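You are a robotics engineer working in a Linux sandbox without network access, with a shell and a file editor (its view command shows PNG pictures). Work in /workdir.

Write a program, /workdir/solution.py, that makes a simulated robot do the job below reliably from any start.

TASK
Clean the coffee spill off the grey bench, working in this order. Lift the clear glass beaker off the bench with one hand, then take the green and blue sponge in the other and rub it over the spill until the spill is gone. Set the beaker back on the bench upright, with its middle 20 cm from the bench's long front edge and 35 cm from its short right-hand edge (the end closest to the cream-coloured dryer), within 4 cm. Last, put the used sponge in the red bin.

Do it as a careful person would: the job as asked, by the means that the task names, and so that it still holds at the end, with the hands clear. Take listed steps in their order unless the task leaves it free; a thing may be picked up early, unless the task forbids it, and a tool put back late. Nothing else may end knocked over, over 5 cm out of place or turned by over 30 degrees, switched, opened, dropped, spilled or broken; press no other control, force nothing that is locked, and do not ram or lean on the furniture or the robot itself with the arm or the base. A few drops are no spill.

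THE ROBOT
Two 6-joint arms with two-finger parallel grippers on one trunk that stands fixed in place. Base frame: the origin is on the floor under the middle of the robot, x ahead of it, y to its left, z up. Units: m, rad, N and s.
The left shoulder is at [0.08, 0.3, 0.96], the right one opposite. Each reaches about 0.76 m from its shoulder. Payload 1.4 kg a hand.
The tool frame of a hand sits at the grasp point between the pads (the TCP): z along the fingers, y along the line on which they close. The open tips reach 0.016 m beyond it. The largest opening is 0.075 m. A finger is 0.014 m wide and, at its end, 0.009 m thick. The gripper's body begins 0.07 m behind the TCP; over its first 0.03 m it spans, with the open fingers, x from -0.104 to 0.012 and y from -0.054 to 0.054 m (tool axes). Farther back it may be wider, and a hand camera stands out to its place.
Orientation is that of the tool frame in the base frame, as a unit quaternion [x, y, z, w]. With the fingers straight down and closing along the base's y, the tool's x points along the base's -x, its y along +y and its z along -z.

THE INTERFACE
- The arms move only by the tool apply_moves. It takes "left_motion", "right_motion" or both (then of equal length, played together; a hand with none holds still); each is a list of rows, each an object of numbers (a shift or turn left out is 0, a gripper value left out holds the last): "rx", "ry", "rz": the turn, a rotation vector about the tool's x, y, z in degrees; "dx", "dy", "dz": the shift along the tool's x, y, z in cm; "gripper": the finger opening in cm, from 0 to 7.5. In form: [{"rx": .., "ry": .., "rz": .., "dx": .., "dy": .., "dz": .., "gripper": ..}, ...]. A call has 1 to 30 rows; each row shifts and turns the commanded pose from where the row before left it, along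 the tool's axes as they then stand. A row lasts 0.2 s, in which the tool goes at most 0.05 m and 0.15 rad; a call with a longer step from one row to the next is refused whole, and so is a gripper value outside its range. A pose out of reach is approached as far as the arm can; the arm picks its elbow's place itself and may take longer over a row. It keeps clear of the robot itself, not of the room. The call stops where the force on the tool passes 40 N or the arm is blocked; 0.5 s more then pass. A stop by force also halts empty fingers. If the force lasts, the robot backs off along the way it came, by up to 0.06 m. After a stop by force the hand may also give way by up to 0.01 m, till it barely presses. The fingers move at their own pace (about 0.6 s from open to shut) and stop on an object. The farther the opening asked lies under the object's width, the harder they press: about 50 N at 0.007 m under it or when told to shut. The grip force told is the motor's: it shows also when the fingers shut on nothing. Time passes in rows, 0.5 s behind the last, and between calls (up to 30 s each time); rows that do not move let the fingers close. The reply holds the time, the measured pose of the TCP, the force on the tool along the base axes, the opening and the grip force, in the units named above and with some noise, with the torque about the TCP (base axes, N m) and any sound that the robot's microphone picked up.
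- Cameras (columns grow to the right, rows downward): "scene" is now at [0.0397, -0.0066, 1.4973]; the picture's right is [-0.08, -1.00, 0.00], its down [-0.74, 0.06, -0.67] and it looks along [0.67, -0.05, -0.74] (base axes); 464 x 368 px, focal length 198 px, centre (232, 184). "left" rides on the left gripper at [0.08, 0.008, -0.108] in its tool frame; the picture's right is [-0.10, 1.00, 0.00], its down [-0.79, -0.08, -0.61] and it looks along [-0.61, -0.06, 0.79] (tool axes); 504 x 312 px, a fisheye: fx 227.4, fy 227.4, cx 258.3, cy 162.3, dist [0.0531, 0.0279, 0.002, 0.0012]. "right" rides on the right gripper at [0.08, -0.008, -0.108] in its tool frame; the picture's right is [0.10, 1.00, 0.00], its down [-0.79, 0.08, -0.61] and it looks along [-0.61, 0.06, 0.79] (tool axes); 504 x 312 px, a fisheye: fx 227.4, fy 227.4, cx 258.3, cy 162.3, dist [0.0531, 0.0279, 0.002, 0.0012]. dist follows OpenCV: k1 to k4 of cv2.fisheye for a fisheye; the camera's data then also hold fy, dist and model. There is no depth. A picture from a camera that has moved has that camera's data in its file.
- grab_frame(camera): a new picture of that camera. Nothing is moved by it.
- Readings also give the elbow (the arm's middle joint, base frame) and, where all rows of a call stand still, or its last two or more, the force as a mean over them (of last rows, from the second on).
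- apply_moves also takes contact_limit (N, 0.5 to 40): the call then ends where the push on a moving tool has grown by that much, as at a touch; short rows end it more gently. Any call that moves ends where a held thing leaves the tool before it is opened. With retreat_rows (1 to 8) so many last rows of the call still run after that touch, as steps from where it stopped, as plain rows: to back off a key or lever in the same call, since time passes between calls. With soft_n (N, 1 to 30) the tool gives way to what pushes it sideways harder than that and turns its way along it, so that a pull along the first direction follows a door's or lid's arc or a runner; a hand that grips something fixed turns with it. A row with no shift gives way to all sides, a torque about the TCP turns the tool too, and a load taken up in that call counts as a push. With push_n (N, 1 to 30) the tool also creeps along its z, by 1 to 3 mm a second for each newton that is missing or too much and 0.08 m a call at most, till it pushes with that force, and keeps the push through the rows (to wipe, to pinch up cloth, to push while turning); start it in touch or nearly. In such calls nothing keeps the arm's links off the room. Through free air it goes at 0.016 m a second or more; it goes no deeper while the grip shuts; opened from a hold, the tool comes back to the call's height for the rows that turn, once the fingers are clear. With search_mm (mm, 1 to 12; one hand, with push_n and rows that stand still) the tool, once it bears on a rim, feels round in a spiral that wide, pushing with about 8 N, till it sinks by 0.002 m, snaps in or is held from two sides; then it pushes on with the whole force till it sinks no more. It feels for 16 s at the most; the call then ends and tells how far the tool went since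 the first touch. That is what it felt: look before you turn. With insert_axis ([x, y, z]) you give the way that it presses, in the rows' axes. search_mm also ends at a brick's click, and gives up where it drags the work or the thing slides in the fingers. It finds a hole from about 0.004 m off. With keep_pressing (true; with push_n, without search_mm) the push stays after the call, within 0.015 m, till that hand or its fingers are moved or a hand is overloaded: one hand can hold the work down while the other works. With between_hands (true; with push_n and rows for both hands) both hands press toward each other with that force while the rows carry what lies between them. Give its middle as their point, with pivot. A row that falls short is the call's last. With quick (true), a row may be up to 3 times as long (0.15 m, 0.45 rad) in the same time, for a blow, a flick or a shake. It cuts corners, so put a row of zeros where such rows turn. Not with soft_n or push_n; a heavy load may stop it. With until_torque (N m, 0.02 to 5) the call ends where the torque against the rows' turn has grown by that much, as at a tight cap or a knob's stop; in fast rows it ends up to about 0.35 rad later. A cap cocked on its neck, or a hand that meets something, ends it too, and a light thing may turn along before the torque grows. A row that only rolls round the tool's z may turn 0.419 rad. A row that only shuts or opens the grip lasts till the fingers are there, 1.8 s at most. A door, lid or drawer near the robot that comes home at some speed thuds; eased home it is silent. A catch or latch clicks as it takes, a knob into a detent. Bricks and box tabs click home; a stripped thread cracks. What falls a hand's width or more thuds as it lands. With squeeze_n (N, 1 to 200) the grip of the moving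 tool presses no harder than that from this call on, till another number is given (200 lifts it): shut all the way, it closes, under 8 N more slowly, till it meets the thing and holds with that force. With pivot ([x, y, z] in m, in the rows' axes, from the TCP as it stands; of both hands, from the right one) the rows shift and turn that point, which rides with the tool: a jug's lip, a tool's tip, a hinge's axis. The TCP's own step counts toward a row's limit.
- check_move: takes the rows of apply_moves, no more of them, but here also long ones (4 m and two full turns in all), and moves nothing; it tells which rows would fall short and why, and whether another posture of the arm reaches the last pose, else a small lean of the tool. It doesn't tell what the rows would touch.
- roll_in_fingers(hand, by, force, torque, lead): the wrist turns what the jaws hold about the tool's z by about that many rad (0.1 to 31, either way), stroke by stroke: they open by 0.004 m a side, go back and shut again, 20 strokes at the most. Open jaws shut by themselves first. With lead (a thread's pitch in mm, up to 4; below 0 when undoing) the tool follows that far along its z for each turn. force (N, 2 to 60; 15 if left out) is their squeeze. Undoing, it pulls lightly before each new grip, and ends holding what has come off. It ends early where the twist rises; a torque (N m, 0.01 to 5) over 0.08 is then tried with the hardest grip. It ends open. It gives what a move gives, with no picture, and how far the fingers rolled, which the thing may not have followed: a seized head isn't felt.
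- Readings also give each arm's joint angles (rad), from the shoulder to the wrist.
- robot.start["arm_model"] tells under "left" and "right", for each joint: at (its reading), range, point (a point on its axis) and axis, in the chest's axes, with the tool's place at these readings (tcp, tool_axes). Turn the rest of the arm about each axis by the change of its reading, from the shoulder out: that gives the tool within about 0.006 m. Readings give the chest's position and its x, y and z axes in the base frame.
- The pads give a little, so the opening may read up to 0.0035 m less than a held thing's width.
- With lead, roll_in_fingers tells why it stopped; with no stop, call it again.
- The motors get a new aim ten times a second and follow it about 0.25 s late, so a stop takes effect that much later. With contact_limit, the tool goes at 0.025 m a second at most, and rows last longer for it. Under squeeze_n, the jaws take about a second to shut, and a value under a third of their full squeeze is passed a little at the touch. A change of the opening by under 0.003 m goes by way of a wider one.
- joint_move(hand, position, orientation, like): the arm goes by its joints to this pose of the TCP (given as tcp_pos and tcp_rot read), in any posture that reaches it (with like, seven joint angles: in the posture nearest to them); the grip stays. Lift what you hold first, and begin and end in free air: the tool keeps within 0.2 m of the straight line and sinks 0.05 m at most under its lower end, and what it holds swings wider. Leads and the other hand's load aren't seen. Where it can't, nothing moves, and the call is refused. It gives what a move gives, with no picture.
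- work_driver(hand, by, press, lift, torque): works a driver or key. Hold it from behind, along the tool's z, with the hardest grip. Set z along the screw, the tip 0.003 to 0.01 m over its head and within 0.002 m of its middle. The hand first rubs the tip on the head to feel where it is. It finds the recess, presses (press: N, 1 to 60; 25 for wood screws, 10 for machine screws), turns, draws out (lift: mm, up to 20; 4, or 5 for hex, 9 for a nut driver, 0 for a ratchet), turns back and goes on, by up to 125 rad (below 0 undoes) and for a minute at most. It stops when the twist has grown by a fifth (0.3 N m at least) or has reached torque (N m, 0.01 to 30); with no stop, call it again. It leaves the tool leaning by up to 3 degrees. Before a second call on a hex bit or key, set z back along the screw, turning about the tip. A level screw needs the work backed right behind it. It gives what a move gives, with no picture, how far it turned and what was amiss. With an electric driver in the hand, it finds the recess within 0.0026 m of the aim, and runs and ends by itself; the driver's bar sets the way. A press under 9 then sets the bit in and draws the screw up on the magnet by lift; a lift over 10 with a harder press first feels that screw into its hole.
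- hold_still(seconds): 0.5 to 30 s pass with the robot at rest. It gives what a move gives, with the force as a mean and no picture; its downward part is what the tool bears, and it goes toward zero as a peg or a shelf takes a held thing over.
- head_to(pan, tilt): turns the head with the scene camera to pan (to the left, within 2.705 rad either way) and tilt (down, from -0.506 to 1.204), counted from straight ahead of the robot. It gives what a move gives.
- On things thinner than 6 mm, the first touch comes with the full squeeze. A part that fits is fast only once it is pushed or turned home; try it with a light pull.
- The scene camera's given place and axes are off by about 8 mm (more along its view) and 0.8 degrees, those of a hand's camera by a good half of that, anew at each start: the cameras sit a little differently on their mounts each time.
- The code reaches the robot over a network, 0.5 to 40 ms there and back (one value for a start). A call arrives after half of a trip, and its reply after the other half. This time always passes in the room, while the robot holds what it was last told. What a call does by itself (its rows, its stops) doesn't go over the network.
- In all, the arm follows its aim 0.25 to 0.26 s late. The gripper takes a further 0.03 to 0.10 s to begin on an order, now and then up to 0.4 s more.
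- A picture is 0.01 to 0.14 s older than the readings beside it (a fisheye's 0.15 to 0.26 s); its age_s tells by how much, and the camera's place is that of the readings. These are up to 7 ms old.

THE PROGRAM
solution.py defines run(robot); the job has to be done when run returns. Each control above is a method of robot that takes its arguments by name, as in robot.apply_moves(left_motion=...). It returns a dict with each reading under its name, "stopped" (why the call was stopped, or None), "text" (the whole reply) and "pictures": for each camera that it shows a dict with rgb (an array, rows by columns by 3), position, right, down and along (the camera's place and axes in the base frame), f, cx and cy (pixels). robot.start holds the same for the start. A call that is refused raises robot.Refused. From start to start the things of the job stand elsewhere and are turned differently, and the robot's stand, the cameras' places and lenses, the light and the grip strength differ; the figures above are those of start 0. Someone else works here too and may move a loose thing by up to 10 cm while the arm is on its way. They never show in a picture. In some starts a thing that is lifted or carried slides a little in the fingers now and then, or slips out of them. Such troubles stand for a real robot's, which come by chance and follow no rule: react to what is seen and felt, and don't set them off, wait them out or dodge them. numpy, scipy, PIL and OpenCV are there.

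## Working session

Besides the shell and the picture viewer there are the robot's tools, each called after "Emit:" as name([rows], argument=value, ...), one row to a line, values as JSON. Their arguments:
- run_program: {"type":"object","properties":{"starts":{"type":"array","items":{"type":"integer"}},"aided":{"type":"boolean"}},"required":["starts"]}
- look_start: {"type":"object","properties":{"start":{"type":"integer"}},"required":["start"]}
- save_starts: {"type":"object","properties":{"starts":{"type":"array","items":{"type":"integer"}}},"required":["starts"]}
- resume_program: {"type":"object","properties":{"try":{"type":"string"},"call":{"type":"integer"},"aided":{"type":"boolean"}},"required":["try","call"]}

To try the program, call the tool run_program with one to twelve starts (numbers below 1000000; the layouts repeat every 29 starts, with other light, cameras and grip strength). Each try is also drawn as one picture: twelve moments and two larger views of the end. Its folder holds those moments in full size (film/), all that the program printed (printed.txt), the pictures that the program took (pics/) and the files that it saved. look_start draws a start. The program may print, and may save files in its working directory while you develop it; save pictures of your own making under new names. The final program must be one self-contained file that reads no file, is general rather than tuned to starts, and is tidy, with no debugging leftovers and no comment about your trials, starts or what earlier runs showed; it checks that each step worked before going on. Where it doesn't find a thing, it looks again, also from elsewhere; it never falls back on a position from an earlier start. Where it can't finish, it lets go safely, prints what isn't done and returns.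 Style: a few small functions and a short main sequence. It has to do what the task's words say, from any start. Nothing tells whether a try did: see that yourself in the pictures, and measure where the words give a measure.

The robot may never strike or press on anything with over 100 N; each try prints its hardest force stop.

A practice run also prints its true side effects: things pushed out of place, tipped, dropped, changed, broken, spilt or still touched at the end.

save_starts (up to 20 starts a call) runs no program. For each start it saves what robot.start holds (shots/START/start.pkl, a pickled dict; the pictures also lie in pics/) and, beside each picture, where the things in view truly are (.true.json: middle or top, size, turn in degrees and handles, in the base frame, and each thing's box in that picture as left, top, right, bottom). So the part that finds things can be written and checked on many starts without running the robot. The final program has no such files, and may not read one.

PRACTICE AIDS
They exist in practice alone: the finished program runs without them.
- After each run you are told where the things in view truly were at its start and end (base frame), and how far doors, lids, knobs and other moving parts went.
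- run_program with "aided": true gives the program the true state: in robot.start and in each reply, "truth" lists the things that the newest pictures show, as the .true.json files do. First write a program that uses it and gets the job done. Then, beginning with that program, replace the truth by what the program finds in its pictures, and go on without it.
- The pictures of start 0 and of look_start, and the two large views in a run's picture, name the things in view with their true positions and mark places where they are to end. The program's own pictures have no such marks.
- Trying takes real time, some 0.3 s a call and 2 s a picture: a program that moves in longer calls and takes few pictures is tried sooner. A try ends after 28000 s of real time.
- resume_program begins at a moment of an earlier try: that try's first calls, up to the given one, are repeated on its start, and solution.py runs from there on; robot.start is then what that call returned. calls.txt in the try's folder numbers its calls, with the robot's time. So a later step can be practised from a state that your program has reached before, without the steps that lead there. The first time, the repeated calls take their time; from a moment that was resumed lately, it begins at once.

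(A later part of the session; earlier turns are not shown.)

Emit:
run_program(starts=[7,11,16,17,1,19], aided=true)

```text
start 7: the program ran to its end; ended at 161 s after 83 calls; force stops 0; side effects: none; picture: runs/013_start7/film.png
truly, at the start (base frame, m): lab beaker middle [0.443, -0.274, 0.847], turned -7.0 degrees; sponge middle [0.42, 0.192, 0.816]; reject bin middle [0.711, 0.174, 0.825], turned 10.0 degrees; pass bin middle [0.69, 0.465, 0.825], turned -90.0 degrees; alcohol spray bottle middle [0.7, -0.42, 0.912], turned 110.0 degrees; antistatic brush middle [0.628, -0.25, 0.817], turned -20.0 degrees; press ram middle [0.685, 0.631, 0.968], slid to -0.0 (shut 0.0, open 0.031)
truly, at the end (base frame, m): lab beaker middle [0.531, -0.156, 0.847], turned -2.0 degrees; sponge middle [0.705, 0.171, 0.82]; check bench top top [0.75, 0.725, 0.8], turned -90.0 degrees; reject bin middle [0.706, 0.174, 0.825], turned 13.0 degrees
truly, parts that move: press ram slides from 0 (shut) to 31 (open) mm: -0 at the start, -0 to -0 on the way, -0 at the end; press lever turns from 0 (shut) to 65 (open) degrees: -0 at the start, -0 to -0 on the way, -0 at the end; alcohol spray bottle trigger turns from 0 (shut) to 20 (open) degrees: -0 at the start, -0 to -0 on the way, -0 at the end; dryer drawer slides from 0 (shut) to 160 (open) mm: 0 at the start, 0 to 0 on the way, 0 at the end; dryer heat switch turns from 0 (shut) to 90 (open) degrees: 0 at the start, 0 to 0 on the way, 0 at the end; dryer power switch turns from 0 (shut) to 90 (open) degrees: 0 at the start, 0 to 0 on the way, 0 at the end; parts scale tare button slides from 0 (shut) to 2 (open) mm: -0 at the start, -0 to -0 on the way, -0 at the end; dryer start button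 slides from 0 (shut) to 4 (open) mm: -0 at the start, -0 to -0 on the way, -0 at the end
   6., -19.]), 'read-true', array([-3.,  3.,  6.]))
       find_bin [ 0.7293  0.1778  0.8    97.9207]
       find_bin [ 0.7293  0.1778  0.8    97.9207]
       find_bottle [ 0.7144 -0.4105  0.8     0.    ]
       plan_drop [0.7185 0.1922 0.8958] az -26 tilt 40.0 roll 75
 70 t143.8 bin_sponge>close_in>go l n19 tcp [0.6586 0.2032 0.9382] err [-1.  1.  2.] w 0.0499 g 3.6 F [-5.6, 1.5, -1.5] 
 72 bin_sponge>close_in>look grab_frame {'camera': 'left'}
        TRUE sponge [0.67, 0.184, 0.916] None None ('held', array([ 11., -19., -22.]), 'read-true', array([-0.,  1.,  7.]))
       find_lean [1.2 1.2 2.3]
       find_bin [  0.7151   0.1699   0.7993 100.4625]
       plan_drop [0.7046 0.1931 0.8918] az -49 tilt 50.0 roll 37
 73 t148.0 bin_sponge>close_in>go l n8 tcp [0.7043 0.1914 0.92  ] err [-0. -2.  3.] w 0.0499 g 4.0 F [-8.6, 0.5, -1.2] 
 75 bin_sponge>close_in>look grab_frame {'camera': 'left'}
        TRUE sponge [0.715, 0.161, 0.904] None None ('held', array([ 11., -30., -16.]), 'read-true', array([-0.,  7.,  9.]))
       find_lean [1.  1.7 2.3]
       find_bin [  0.7133   0.1733   0.8023 101.6383]
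 76 t150.8 bin_sponge>settle>go l n4 tcp [0.7024 0.1962 0.8832] err [-1. -2. -8.] w 0.0499 g 4.1 F [9.7, -0.2, -0.3] 
 77 t151.7 bin_sponge>settle>go l n2 tcp [0.7018 0.1967 0.8916] err [ -2.  -2. -11.] w 0.0499 g 3.9 F [-3.1, -1.1, -1.8] 
 78 t152.6 bin_sponge>settle>go l n2 tcp [0.7055 0.1962 0.9077] err [ 1. -2.  1.] w 0.0499 g 4.3 F [-5.5, 0.1, -0.7] 
 79 t153.8 bin_sponge>settle>go l n3 tcp [0.6973 0.1969 0.8742] err [ -4.  -1. -19.] w 0.0499 g 3.8 F [9.9, -1.7, -1.1] 
 80 t155.1 bin_sponge>release>set_jaws l n3 tcp [0.6998 0.1963 0.8823] err [ -2.  -2. -11.] w 0.0750 g 0.0 F [7.8, -0.7, -0.4] 
 81 t156.5 persist>bin_sponge>go l n4 tcp [0.7003 0.1967 0.9412] err [-1. -2. -2.] w 0.0750 g 0.1 F [-4.8, -0.7, -0.3] 
 82 t161.2 bin_sponge>park>go l n21 tcp [0.1992 0.5768 0.9797] err [-1. -3. -0.] w 0.0750 g 0.1 F [0.6, -1.8, -0.1] 
 83 bin_sponge>search>views grab_frame {'camera': 'scene'}
        TRUE sponge [0.705, 0.171, 0.82] None None
        TRUE reject bin [0.706, 0.174, 0.825] 13.0 0
       find_bin [ 0.7233  0.1767  0.8    99.9835]
       find_filled_bin [ 0.7233  0.1767  0.8    99.9835]
       find_bin [ 0.7233  0.1767  0.8    99.9835]
       find_bottle [ 0.7144 -0.4105  0.8     0.    ]
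shift [ 0.    -0.004  0.     0.   ] mounts [array([-0.0008, -0.0001, -0.0006]), array([-0.0022, -0.0018,  0.001 ])] lean [0.6517 1.8738 2.2918] [ 0.9956  1.6438 -3.4377]

start 11: the program ran to its end; ended at 204 s after 106 calls; force stops 0; side effects: none; picture: runs/013_start11/film.png
truly, at the start (base frame, m): lab beaker middle [0.409, -0.286, 0.847], turned -83.0 degrees; sponge middle [0.456, 0.018, 0.816]; reject bin middle [0.782, 0.219, 0.825], turned -13.0 degrees; pass bin middle [0.74, 0.515, 0.825], turned -90.0 degrees
truly, at the end (base frame, m): lab beaker middle [0.575, -0.081, 0.847], turned -53.0 degrees; sponge middle [0.462, 0.018, 0.816]; reject bin middle [0.782, 0.219, 0.825], turned -13.0 degrees
truly, parts that move: alcohol spray bottle trigger turns from 0 (shut) to 20 (open) degrees: -0 at the start, -0 to -0 on the way, -0 at the end; dryer drawer slides from 0 (shut) to 160 (open) mm: 0 at the start, 0 to 0 on the way, 0 at the end; dryer power switch turns from 0 (shut) to 90 (open) degrees: 0 at the start, 0 to 0 on the way, 0 at the end; dryer heat switch turns from 0 (shut) to 90 (open) degrees: 0 at the start, 0 to 0 on the way, 0 at the end; press lever turns from 0 (shut) to 65 (open) degrees: -0 at the start, -0 to -0 on the way, -0 at the end; parts scale tare button slides from 0 (shut) to 2 (open) mm: -0 at the start, -0 to -0 on the way, -0 at the end; press ram slides from 0 (shut) to 31 (open) mm: -0 at the start, -0 to -0 on the way, -0 at the end
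0.9436] err [-3. -3.  0.] w 0.0501 g 3.6 F [-6.3, 2.6, -1.5] 
 91 t173.5 back_off>release>set_jaws r n3 tcp [ 0.2021 -0.5769  0.9792] err [ 2.  3. -1.] w 0.0397 g 0.1 F [-0.7, -0.4, -0.5] 
 92 t174.6 back_off>park>go r n2 tcp [ 0.202  -0.577   0.9792] err [ 2.  3. -1.] w 0.0747 g 0.0 F [-1.1, 1.1, -0.3] 
 93 t179.0 clear_left_hand>carry>go l n19 tcp [0.4825 0.4499 0.8865] err [ 2. -1. -3.] w 0.0501 g 3.8 F [2.3, 0.1, -0.1] 
 94 bin_sponge>search>views grab_frame {'camera': 'scene'}
        TRUE sponge [0.508, 0.466, 0.884] None None ('held', array([26., 16., -2.]), 'read-true', array([ 0., -7., -7.]))
       find_bin [ 0.7539  0.2039  0.8    78.0708]
       find_bin [ 0.7539  0.2039  0.8    78.0708]
       find_bottle [ 0.745  -0.3566  0.8     0.    ]
       plan_drop [0.7497 0.2054 0.9031] az 24 tilt 60.0 roll -75
 95 t183.3 bin_sponge>close_in>go l n14 tcp [0.687  0.2113 0.9445] err [-3. -2.  1.] w 0.0501 g 4.0 F [-6.3, 1.9, -1.0] 
 97 bin_sponge>close_in>look grab_frame {'camera': 'left'}
        TRUE sponge [0.695, 0.239, 0.952] None None ('held', array([ 8., 28.,  7.]), 'read-true', array([  7.,  -4., -15.]))
       find_lean [-2.3 -5.1 -1.4]
       find_bin None
bin_sponge: the left hand's camera does not show what it went for
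 98 t190.8 persist>let_go>go l n28 tcp [0.4368 0.0467 0.875 ] err [-2.  2.  1.] w 0.0501 g 3.6 F [-2.0, 1.9, -0.4] 
 99 t192.1 let_go>put_down>go l n4 tcp [0.4377 0.0453 0.8388] err [-1.  0.  4.] w 0.0501 g 3.6 F [0.6, -0.3, 1.4] 
100 t193.1 let_go>put_down>go l n2 tcp [0.4376 0.0453 0.8384] err [-2.  1.  4.] w 0.0501 g 3.6 F [1.7, 0.0, 1.4] 
101 t195.0 let_go>put_down>go l n7 tcp [0.4415 0.0422 0.8137] err [ 2. -2. 11.] w 0.0502 g 4.2 F [-1.3, 0.7, 4.5] 
102 t196.3 put_down>release>set_jaws l n3 tcp [0.4396 0.0438 0.8088] err [ 0. -1.  6.] w 0.0752 g 0.0 F [-0.5, 0.3, 1.6] 
103 t198.2 let_go>put_down>go l n7 tcp [0.4377 0.0457 0.8862] err [-1.  1. -6.] w 0.0752 g 0.1 F [-1.1, 0.6, -2.5] 
104 t199.6 park>rise>go l n4 tcp [0.437  0.0464 0.942 ] err [-2.  2. -8.] w 0.0752 g 0.0 F [-0.2, 0.6, -2.8] 
105 t203.3 let_go>park>go l n16 tcp [0.2035 0.5789 0.9825] err [ 3. -1.  3.] w 0.0752 g 0.1 F [-1.8, -3.6, -3.1] 
106 t204.2 let_go>park>go r n2 tcp [ 0.2021 -0.5773  0.9795] err [ 2.  3. -0.] w 0.0747 g 0.1 F [-0.7, 0.8, -0.5] 
Not done: putting the sponge in the red bin
shift [0.01  0.025 0.    0.   ] mounts [array([-0.0033, -0.0033,  0.0048]), array([0.0005, 0.002 , 0.0078])] lean [-1.5835 -5.3967 -1.4324] [ 2.1071  2.4958 -2.5783]

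start 16: the program ran to its end; ended at 130 s after 69 calls; force stops 0; side effects: none; picture: runs/013_start16/film.png
truly, at the start (base frame, m): lab beaker middle [0.434, -0.287, 0.847], turned 170.0 degrees; sponge middle [0.446, 0.118, 0.816]; reject bin middle [0.627, 0.139, 0.825], turned 83.0 degrees; pass bin middle [0.74, 0.415, 0.825], turned -90.0 degrees; press ram middle [0.735, 0.581, 0.968], slid to -0.0 (shut 0.0, open 0.031); antistatic brush middle [0.654, -0.3, 0.817], turned -20.0 degrees
truly, at the end (base frame, m): lab beaker middle [0.584, -0.212, 0.847], turned 169.0 degrees; sponge middle [0.625, 0.137, 0.82]; reject bin middle [0.627, 0.139, 0.825], turned 83.0 degrees
truly, parts that move: press ram slides from 0 (shut) to 31 (open) mm: -0 at the start, -0 to -0 on the way, -0 at the end; press lever turns from 0 (shut) to 65 (open) degrees: -0 at the start, -0 to -0 on the way, -0 at the end; alcohol spray bottle trigger turns from 0 (shut) to 20 (open) degrees: -0 at the start, -0 to -0 on the way, -0 at the end; dryer drawer slides from 0 (shut) to 160 (open) mm: 0 at the start, 0 to 0 on the way, 0 at the end; dryer power switch turns from 0 (shut) to 90 (open) degrees: 0 at the start, 0 to 0 on the way, 0 at the end; dryer heat switch turns from 0 (shut) to 90 (open) degrees: 0 at the start, 0 to 0 on the way, 0 at the end; dryer start button slides from 0 (shut) to 4 (open) mm: -0 at the start, -0 to -0 on the way, -0 at the end; parts scale tare button slides from 0 (shut) to 2 (open) mm: -0 at the start, -0 to -0 on the way, -0 at the end
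.2] 
 56 set_beaker>search>views grab_frame {'camera': 'scene'}
        TRUE lab beaker [0.584, -0.212, 0.847] 169.0 0
        TRUE sponge [0.536, 0.456, 0.885] None None ('held', array([ 40.,   9., -22.]), 'read-true', array([-5.,  4., 11.]))
       find_beaker [ 0.592 -0.212  0.8    0.   ]
 57 bin_sponge>search>views grab_frame {'camera': 'scene'}
       find_bin [ 0.6392  0.1418  0.8    -5.2096]
       find_bin [ 0.6392  0.1418  0.8    -5.2096]
       find_bottle [ 0.7796 -0.4586  0.8     0.    ]
       plan_drop [0.5973 0.1311 0.8757] az -9 tilt 30.0 roll -7
 58 t117.0 bin_sponge>close_in>go l n13 tcp [0.5389 0.1504 0.9192] err [-1.  1.  3.] w 0.0363 g 4.0 F [-2.4, 1.4, 0.3] 
 60 bin_sponge>close_in>look grab_frame {'camera': 'left'}
        TRUE sponge [0.577, 0.148, 0.888] None None ('held', array([ 38.,  -2., -31.]), 'read-true', array([-5.,  0., 11.]))
       find_lean [ 2.3  0.9 -2. ]
       find_bin [ 0.6318  0.1359  0.8006 -6.0844]
       plan_drop [0.5989 0.1382 0.8763] az -1 tilt 30.0 roll 7
 61 t120.3 bin_sponge>close_in>go l n5 tcp [0.598  0.1397 0.9047] err [-1.  2.  3.] w 0.0363 g 3.9 F [-8.3, 3.2, -1.2] 
 63 bin_sponge>close_in>look grab_frame {'camera': 'left'}
        TRUE sponge [0.637, 0.139, 0.873] None None ('held', array([ 39.,  -1., -32.]), 'read-true', array([-6., -2., 11.]))
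       find_lean [ 2.   1.2 -2.6]
       find_bin [ 0.6296  0.1346  0.8008 -7.8307]
 64 t123.0 bin_sponge>settle>go l n4 tcp [0.5957 0.1377 0.8758] err [-2.  2.  3.] w 0.0363 g 3.8 F [2.2, 0.6, 1.8] 
 65 t124.3 bin_sponge>release>set_jaws l n3 tcp [0.596  0.1382 0.8734] err [-2.  3.  1.] w 0.0751 g 0.0 F [3.0, -0.4, 0.6] 
 66 t125.6 persist>bin_sponge>go l n4 tcp [0.5966 0.1376 0.927 ] err [-1.  2.  4.] w 0.0751 g 0.0 F [-7.8, 2.9, -2.9] 
 67 t126.7 park>rise>go l n3 tcp [0.597  0.1373 0.9539] err [-1.  2.  4.] w 0.0751 g 0.0 F [-8.0, 2.5, -2.6] 
 68 t130.4 bin_sponge>park>go l n16 tcp [0.1981 0.5814 0.9806] err [-2.  1.  1.] w 0.0751 g 0.0 F [-0.4, -2.9, -2.4] 
 69 bin_sponge>search>views grab_frame {'camera': 'scene'}
        TRUE sponge [0.625, 0.137, 0.82] None None
       find_bin [  0.6383   0.1412   0.8    175.0238]
       find_filled_bin [  0.6383   0.1412   0.8    175.0238]
       find_bin [  0.6383   0.1412   0.8    175.0238]
       find_bottle [ 0.7797 -0.4586  0.8     0.    ]
shift [-0.009 -0.013  0.     0.   ] mounts [array([-0.0029, -0.0033,  0.0026]), array([-0.0041, -0.0006,  0.0019])] lean [ 1.5537  1.7645 -2.5783] [-1.0921  1.1759  2.5783]

start 17: the program ran to its end; ended at 307 s after 180 calls; force stops 1, the hardest at 40 N; side effects: none; picture: runs/013_start17/film.png
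truly, at the start (base frame, m): lab beaker middle [0.542, -0.227, 0.847], turned -64.0 degrees; sponge middle [0.438, 0.287, 0.816]; reject bin middle [0.795, 0.255, 0.825], turned 167.0 degrees; antistatic brush middle [0.649, -0.1, 0.817], turned -20.0 degrees; alcohol spray bottle middle [0.75, -0.27, 0.912], turned 110.0 degrees; alcohol spray bottle trigger middle [0.76, -0.299, 0.98], turned to -0.0 degrees (shut 0.0, open 20.0)
truly, at the end (base frame, m): lab beaker middle [0.588, 0.009, 0.847], turned -53.0 degrees; sponge middle [0.462, 0.298, 0.816]; reject bin middle [0.796, 0.255, 0.825], turned 168.0 degrees
truly, parts that move: alcohol spray bottle trigger turns from 0 (shut) to 20 (open) degrees: -0 at the start, -0 to -0 on the way, -0 at the end; dryer drawer slides from 0 (shut) to 160 (open) mm: 0 at the start, 0 to 0 on the way, 0 at the end; dryer heat switch turns from 0 (shut) to 90 (open) degrees: 0 at the start, 0 to 0 on the way, 0 at the end; dryer power switch turns from 0 (shut) to 90 (open) degrees: 0 at the start, 0 to 0 on the way, 0 at the end; press ram slides from 0 (shut) to 31 (open) mm: -0 at the start, -0 to -0 on the way, -0 at the end; press lever turns from 0 (shut) to 65 (open) degrees: -0 at the start, -0 to -0 on the way, -0 at the end; parts scale tare button slides from 0 (shut) to 2 (open) mm: -0 at the start, -0 to -0 on the way, -0 at the end
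F [-10.0, 2.3, -0.5] 
163 t280.0 close_in>settle>go l n3 tcp [0.7802 0.2377 0.9338] err [ 2.  2. 31.] w 0.0451 g 5.0 F [0.6, 1.0, 2.1] 
164 t281.0 close_in>settle>go l n2 tcp [0.7772 0.2379 0.9182] err [ 1.  2. 24.] w 0.0451 g 4.6 F [1.6, -0.3, 1.0] 
165 t281.9 close_in>settle>go l n2 tcp [0.7766 0.2376 0.9177] err [-0.  3. 16.] w 0.0451 g 5.0 F [-5.9, 1.4, -1.2] 
166 t282.9 close_in>settle>go l n2 tcp [0.7772 0.2379 0.9245] err [-1.  3. 16.] w 0.0451 g 4.5 F [0.8, -0.1, -1.3] 
168 bin_sponge>close_in>look grab_frame {'camera': 'left'}
        TRUE sponge [0.799, 0.258, 0.897] None None ('held', array([ 22.,  21., -27.]), 'read-true', array([-9., -8., 24.]))
       find_lean [ 2.5  4.5 -0.9]
       find_bin [  0.8043   0.2225   0.8327 -11.1884]
       plan_drop [0.7863 0.227  0.8886] az -13 tilt 65.0 roll 0
169 t288.2 bin_sponge>close_in>go l n15 tcp [0.7264 0.2309 0.9339] err [-0. -2.  5.] w 0.0451 g 5.1 F [2.8, -0.8, -1.9] 
171 bin_sponge>close_in>look grab_frame {'camera': 'left'}
        TRUE sponge [0.755, 0.226, 0.912] None None ('held', array([ 29.,  -5., -22.]), 'read-true', array([-11.,   0.,  22.]))
       find_lean [ 1.7  3.6 -0.9]
       find_bin None
bin_sponge: the left hand's camera does not show what it went for
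172 t293.6 persist>let_go>go l n17 tcp [0.431  0.299  0.8992] err [ 5. -1.  4.] w 0.0451 g 4.1 F [2.9, -0.4, 1.1] 
173 t294.9 let_go>put_down>go l n4 tcp [0.432  0.299  0.8644] err [ 6. -1. 10.] w 0.0451 g 4.7 F [-1.4, 0.0, 2.8] 
174 t295.8 let_go>put_down>go l n2 tcp [0.4235 0.2985 0.8571] err [ 3. -2.  2.] w 0.0451 g 4.8 F [3.1, -0.1, -0.4] 
175 t297.8 let_go>put_down>go l n7 tcp [0.4296 0.2984 0.8365] err [ 9. -2. 14.] w 0.0453 g 4.8 F [-1.2, 0.8, 3.7] 
176 t299.5 put_down>release>set_jaws l n3 tcp [0.4294 0.2977 0.837 ] err [ 9. -3. 14.] w 0.0750 g 0.0 F [0.3, 0.7, 0.8] 
177 t301.5 let_go>put_down>go l n7 tcp [0.4197 0.2973 0.9131] err [-1. -3.  0.] w 0.0750 g 0.1 F [1.4, -0.9, -2.9] 
178 t302.6 park>rise>go l n3 tcp [0.4188 0.2967 0.951 ] err [-2. -4.  1.] w 0.0750 g 0.2 F [-4.0, -1.0, -2.8] 
179 t306.4 let_go>park>go l n16 tcp [0.1984 0.5779 0.9729] err [-2. -2. -7.] w 0.0750 g 0.1 F [-0.3, 0.4, 0.4] 
180 t307.3 let_go>park>go r n2 tcp [ 0.2018 -0.5824  0.9805] err [ 2. -2.  1.] w 0.0750 g 0.1 F [0.6, -0.3, 0.2] 
Not done: putting the sponge in the red bin
shift [ 0.006 -0.008  0.     0.   ] mounts [array([ 0.005 , -0.0005, -0.0063]), array([ 0.0032, -0.0013, -0.0076])] lean [ 1.3318  3.79   -0.8594] [-1.3156 -1.6095  3.1513]

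start 1: the program ran to its end; ended at 212 s after 120 calls; force stops 0; side effects: none; picture: runs/013_start1/film.png
truly, at the start (base frame, m): lab beaker middle [0.236, -0.171, 0.847], turned 53.0 degrees; sponge middle [0.3, 0.201, 0.816]; reject bin middle [0.518, 0.249, 0.825], turned -31.0 degrees; antistatic brush middle [0.446, -0.15, 0.817], turned -20.0 degrees; alcohol spray bottle middle [0.55, -0.32, 0.912], turned 110.0 degrees; alcohol spray bottle trigger middle [0.56, -0.349, 0.98], turned to -0.0 degrees (shut 0.0, open 20.0); pass bin middle [0.54, 0.565, 0.825], turned -90.0 degrees; dryer power switch middle [0.73, 0.145, 0.956], turned to 0.0 degrees (shut 0.0, open 90.0); dryer drawer middle [0.715, 0.06, 0.849], slid to 0.0 (shut 0.0, open 0.16); dryer heat switch middle [0.73, 0.06, 0.956], turned to 0.0 degrees (shut 0.0, open 90.0)
truly, at the end (base frame, m): lab beaker middle [0.39, -0.042, 0.847], turned 55.0 degrees; sponge middle [0.299, 0.204, 0.816]; check bench top top [0.6, 0.825, 0.8], turned -90.0 degrees; reject bin middle [0.518, 0.249, 0.825], turned -31.0 degrees; press ram middle [0.535, 0.731, 0.968], slid to -0.0 (shut 0.0, open 0.031); press lever middle [0.548, 0.69, 1.078], turned to -0.0 degrees (shut 0.0, open 65.0); pass bin middle [0.54, 0.565, 0.825], turned -90.0 degrees; alcohol spray bottle trigger middle [0.56, -0.349, 0.98], turned to -0.0 degrees (shut 0.0, open 20.0); alcohol spray bottle middle [0.55, -0.32, 0.912], turned 110.0 degrees
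truly, parts that move: alcohol spray bottle trigger turns from 0 (shut) to 20 (open) degrees: -0 at the start, -0 to -0 on the way, -0 at the end; dryer power switch turns from 0 (shut) to 90 (open) degrees: 0 at the start, 0 to 0 on the way, 0 at the end; dryer drawer slides from 0 (shut) to 160 (open) mm: 0 at the start, 0 to 0 on the way, 0 at the end; dryer heat switch turns from 0 (shut) to 90 (open) degrees: 0 at the start, 0 to 0 on the way, 0 at the end; press ram slides from 0 (shut) to 31 (open) mm: -0 at the start, -0 to -0 on the way, -0 at the end; press lever turns from 0 (shut) to 65 (open) degrees: -0 at the start, -0 to -0 on the way, -0 at the end; dryer start button slides from 0 (shut) to 4 (open) mm: -0 at the start, -0 to -0 on the way, -0 at the end; parts scale tare button slides from 0 (shut) to 2 (open) mm: -0 at the start, -0 to -0 on the way, -0 at the end
search>views grab_frame {'camera': 'scene'}
        TRUE sponge [0.339, 0.469, 0.892] None None ('held', array([14., 14., -8.]), 'read-true', array([ -1., -10.,  -0.]))
       find_bin [ 0.5224  0.2482  0.8    59.4186]
       find_bin [ 0.5224  0.2482  0.8    59.4186]
       find_bottle [ 0.5632 -0.3096  0.8     0.    ]
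       plan_drop [0.5108 0.2557 0.8731] az 56 tilt 30.0 roll 0
106 t191.9 bin_sponge>close_in>go l n10 tcp [0.4514 0.2621 0.9151] err [0. 1. 2.] w 0.0483 g 5.1 F [-0.7, 0.0, 1.4] 
108 bin_sponge>close_in>look grab_frame {'camera': 'left'}
        TRUE sponge [0.462, 0.275, 0.905] None None ('held', array([ 11.,  13., -10.]), 'read-true', array([-1., -3.,  2.]))
       find_lean [-0.3 -3.7  0.3]
       find_bin [ 0.5218  0.2525  0.7949 59.2018]
       plan_drop [0.5132 0.242  0.873 ] az 62 tilt 30.0 roll 0
109 t195.5 bin_sponge>close_in>go l n5 tcp [0.5138 0.2435 0.8994] err [1. 2. 1.] w 0.0483 g 4.8 F [-5.8, 1.7, -1.5] 
111 bin_sponge>close_in>look grab_frame {'camera': 'left'}
        TRUE sponge [0.522, 0.258, 0.889] None None ('held', array([  8.,  15., -10.]), 'read-true', array([ 0., -4.,  2.]))
       find_lean [-0.4 -3.4  0.6]
       find_bin None
bin_sponge: the left hand's camera does not show what it went for
112 t199.9 persist>let_go>go l n13 tcp [0.2944 0.1953 0.8826] err [ 2.  2. -4.] w 0.0483 g 5.1 F [1.8, 0.2, -0.9] 
113 t201.3 let_go>put_down>go l n4 tcp [0.2947 0.1942 0.8492] err [2. 1. 2.] w 0.0483 g 4.8 F [-0.6, 0.8, 2.1] 
114 t202.2 let_go>put_down>go l n2 tcp [0.294  0.194  0.8486] err [4. 2. 2.] w 0.0483 g 4.8 F [0.5, 0.0, 1.5] 
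115 t204.1 let_go>put_down>go l n7 tcp [0.2954 0.1918 0.8235] err [ 5. -1.  9.] w 0.0481 g 5.7 F [2.0, -0.6, 6.0] 
116 t205.5 put_down>release>set_jaws l n3 tcp [0.2949 0.192  0.8196] err [ 5. -0.  5.] w 0.0752 g 0.1 F [-1.1, 1.5, 3.1] 
117 t207.4 let_go>put_down>go l n7 tcp [0.2909 0.1943 0.9014] err [ 1.  2. -4.] w 0.0752 g 0.1 F [-0.1, 0.1, -2.0] 
118 t208.7 park>rise>go l n4 tcp [0.2919 0.1945 0.9464] err [ 2.  2. -4.] w 0.0752 g 0.0 F [0.9, 0.3, -1.5] 
119 t211.5 let_go>park>go l n11 tcp [0.202  0.5772 0.9765] err [ 2. -3. -3.] w 0.0752 g 0.0 F [-0.1, -3.0, -0.7] 
120 t212.4 let_go>park>go r n2 tcp [ 0.2016 -0.5811  0.9773] err [ 2. -1. -3.] w 0.0751 g 0.0 F [0.3, 0.8, -0.2] 
Not done: putting the sponge in the red bin
shift [-0.002  0.017  0.     0.   ] mounts [array([-0.0017,  0.0008, -0.0012]), array([-0.0054,  0.0035,  0.0057])] lean [-0.0151 -3.391   0.573 ] [ 3.5848  0.7994 -3.1513]

start 19: the program ran to its end; ended at 224 s after 115 calls; force stops 0; side effects: none; picture: runs/013_start19/film.png
truly, at the start (base frame, m): lab beaker middle [0.636, -0.272, 0.847], turned -70.0 degrees; sponge middle [0.421, 0.207, 0.816]; reject bin middle [0.677, 0.278, 0.825], turned -172.0 degrees; alcohol spray bottle middle [0.75, -0.37, 0.912], turned 110.0 degrees; antistatic brush middle [0.72, -0.159, 0.817], turned -20.0 degrees; alcohol spray bottle trigger middle [0.76, -0.399, 0.98], turned to -0.0 degrees (shut 0.0, open 20.0); pass bin middle [0.74, 0.515, 0.825], turned -90.0 degrees
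truly, at the end (base frame, m): lab beaker middle [0.593, -0.11, 0.847], turned -58.0 degrees; sponge middle [0.425, 0.208, 0.816]; reject bin middle [0.677, 0.278, 0.825], turned -172.0 degrees
truly, parts that move: alcohol spray bottle trigger turns from 0 (shut) to 20 (open) degrees: -0 at the start, -0 to -0 on the way, -0 at the end; dryer start button slides from 0 (shut) to 4 (open) mm: -0 at the start, -0 to -0 on the way, -0 at the end; dryer heat switch turns from 0 (shut) to 90 (open) degrees: 0 at the start, 0 to 0 on the way, 0 at the end; dryer drawer slides from 0 (shut) to 160 (open) mm: 0 at the start, 0 to 0 on the way, 0 at the end; dryer power switch turns from 0 (shut) to 90 (open) degrees: 0 at the start, 0 to 0 on the way, 0 at the end; press ram slides from 0 (shut) to 31 (open) mm: -0 at the start, -0 to -0 on the way, -0 at the end; press lever turns from 0 (shut) to 65 (open) degrees: -0 at the start, -0 to -0 on the way, -0 at the end; parts scale tare button slides from 0 (shut) to 2 (open) mm: -0 at the start, -0 to -0 on the way, -0 at the end
.9353] err [-4.  2.  1.] w 0.0505 g 4.7 F [-5.3, 0.6, -0.5] 
100 t194.4 back_off>release>set_jaws r n3 tcp [ 0.2    -0.5773  0.9803] err [0. 3. 0.] w 0.0401 g 0.1 F [-0.3, -0.8, -0.4] 
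101 t195.5 back_off>park>go r n2 tcp [ 0.2002 -0.5773  0.9803] err [0. 3. 0.] w 0.0747 g 0.1 F [-0.4, 0.6, 2.0] 
102 t201.1 clear_left_hand>carry>go l n25 tcp [0.4973 0.4524 0.9017] err [-4. -2. -7.] w 0.0505 g 4.2 F [2.3, 0.4, -1.7] 
103 bin_sponge>search>views grab_frame {'camera': 'scene'}
        TRUE sponge [0.516, 0.454, 0.88] None None ('held', array([ 19.,   2., -22.]), 'read-true', array([-2.,  4., 10.]))
       find_bin [ 0.6728  0.2745  0.8    96.6108]
       find_bin [ 0.6728  0.2745  0.8    96.6108]
       find_bottle [ 0.7559 -0.3484  0.8     0.    ]
       plan_drop [0.6764 0.2771 0.8927] az -41 tilt 35.0 roll 53
104 t206.1 bin_sponge>close_in>go l n18 tcp [0.6151 0.2825 0.933 ] err [-1.  3.  0.] w 0.0505 g 3.9 F [-9.6, 0.6, -2.3] 
106 bin_sponge>close_in>look grab_frame {'camera': 'left'}
        TRUE sponge [0.625, 0.265, 0.912] None None ('held', array([ 10., -18., -21.]), 'read-true', array([-3.,  2.,  8.]))
       find_lean [ 1.5  2.  -2. ]
       find_bin None
bin_sponge: the left hand's camera does not show what it went for
107 t212.1 persist>let_go>go l n20 tcp [0.4011 0.2066 0.8902] err [ 0.  1. -3.] w 0.0505 g 3.9 F [-0.3, -0.1, -1.4] 
108 t213.4 let_go>put_down>go l n4 tcp [0.4004 0.2057 0.8553] err [-1.  0.  2.] w 0.0505 g 3.6 F [-0.4, 0.8, 1.5] 
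109 t214.3 let_go>put_down>go l n2 tcp [0.3999 0.2058 0.8531] err [-2.  0. -0.] w 0.0505 g 3.8 F [-0.6, 0.6, 0.6] 
110 t216.2 let_go>put_down>go l n7 tcp [0.4051 0.205  0.8295] err [ 3. -1.  8.] w 0.0505 g 4.7 F [-2.6, 0.7, 6.3] 
111 t217.6 put_down>release>set_jaws l n3 tcp [0.4041 0.2051 0.8252] err [ 2. -0.  4.] w 0.0750 g 0.0 F [0.2, -1.0, 2.1] 
112 t219.5 let_go>put_down>go l n7 tcp [0.4005 0.206  0.9054] err [-1.  0. -6.] w 0.0750 g 0.1 F [0.2, 0.0, -2.8] 
113 t220.6 park>rise>go l n3 tcp [0.4005 0.2061 0.9425] err [-1.  1. -7.] w 0.0750 g 0.0 F [0.5, 1.0, -2.8] 
114 t223.6 let_go>park>go l n12 tcp [0.197  0.5777 0.9848] err [-3. -2.  5.] w 0.0750 g 0.1 F [-1.5, -4.1, -2.5] 
115 t224.5 let_go>park>go r n2 tcp [ 0.2001 -0.5769  0.9797] err [ 0.  3. -0.] w 0.0747 g 0.2 F [0.1, -1.1, 0.7] 
Not done: putting the sponge in the red bin
shift [ 0.01  -0.013  0.     0.   ] mounts [array([-0.0061, -0.0006,  0.0079]), array([-0.0044,  0.0014,  0.0091])] lean [ 1.4001  2.001  -2.0054] [ 0.7076  2.2516 -2.2918]
```

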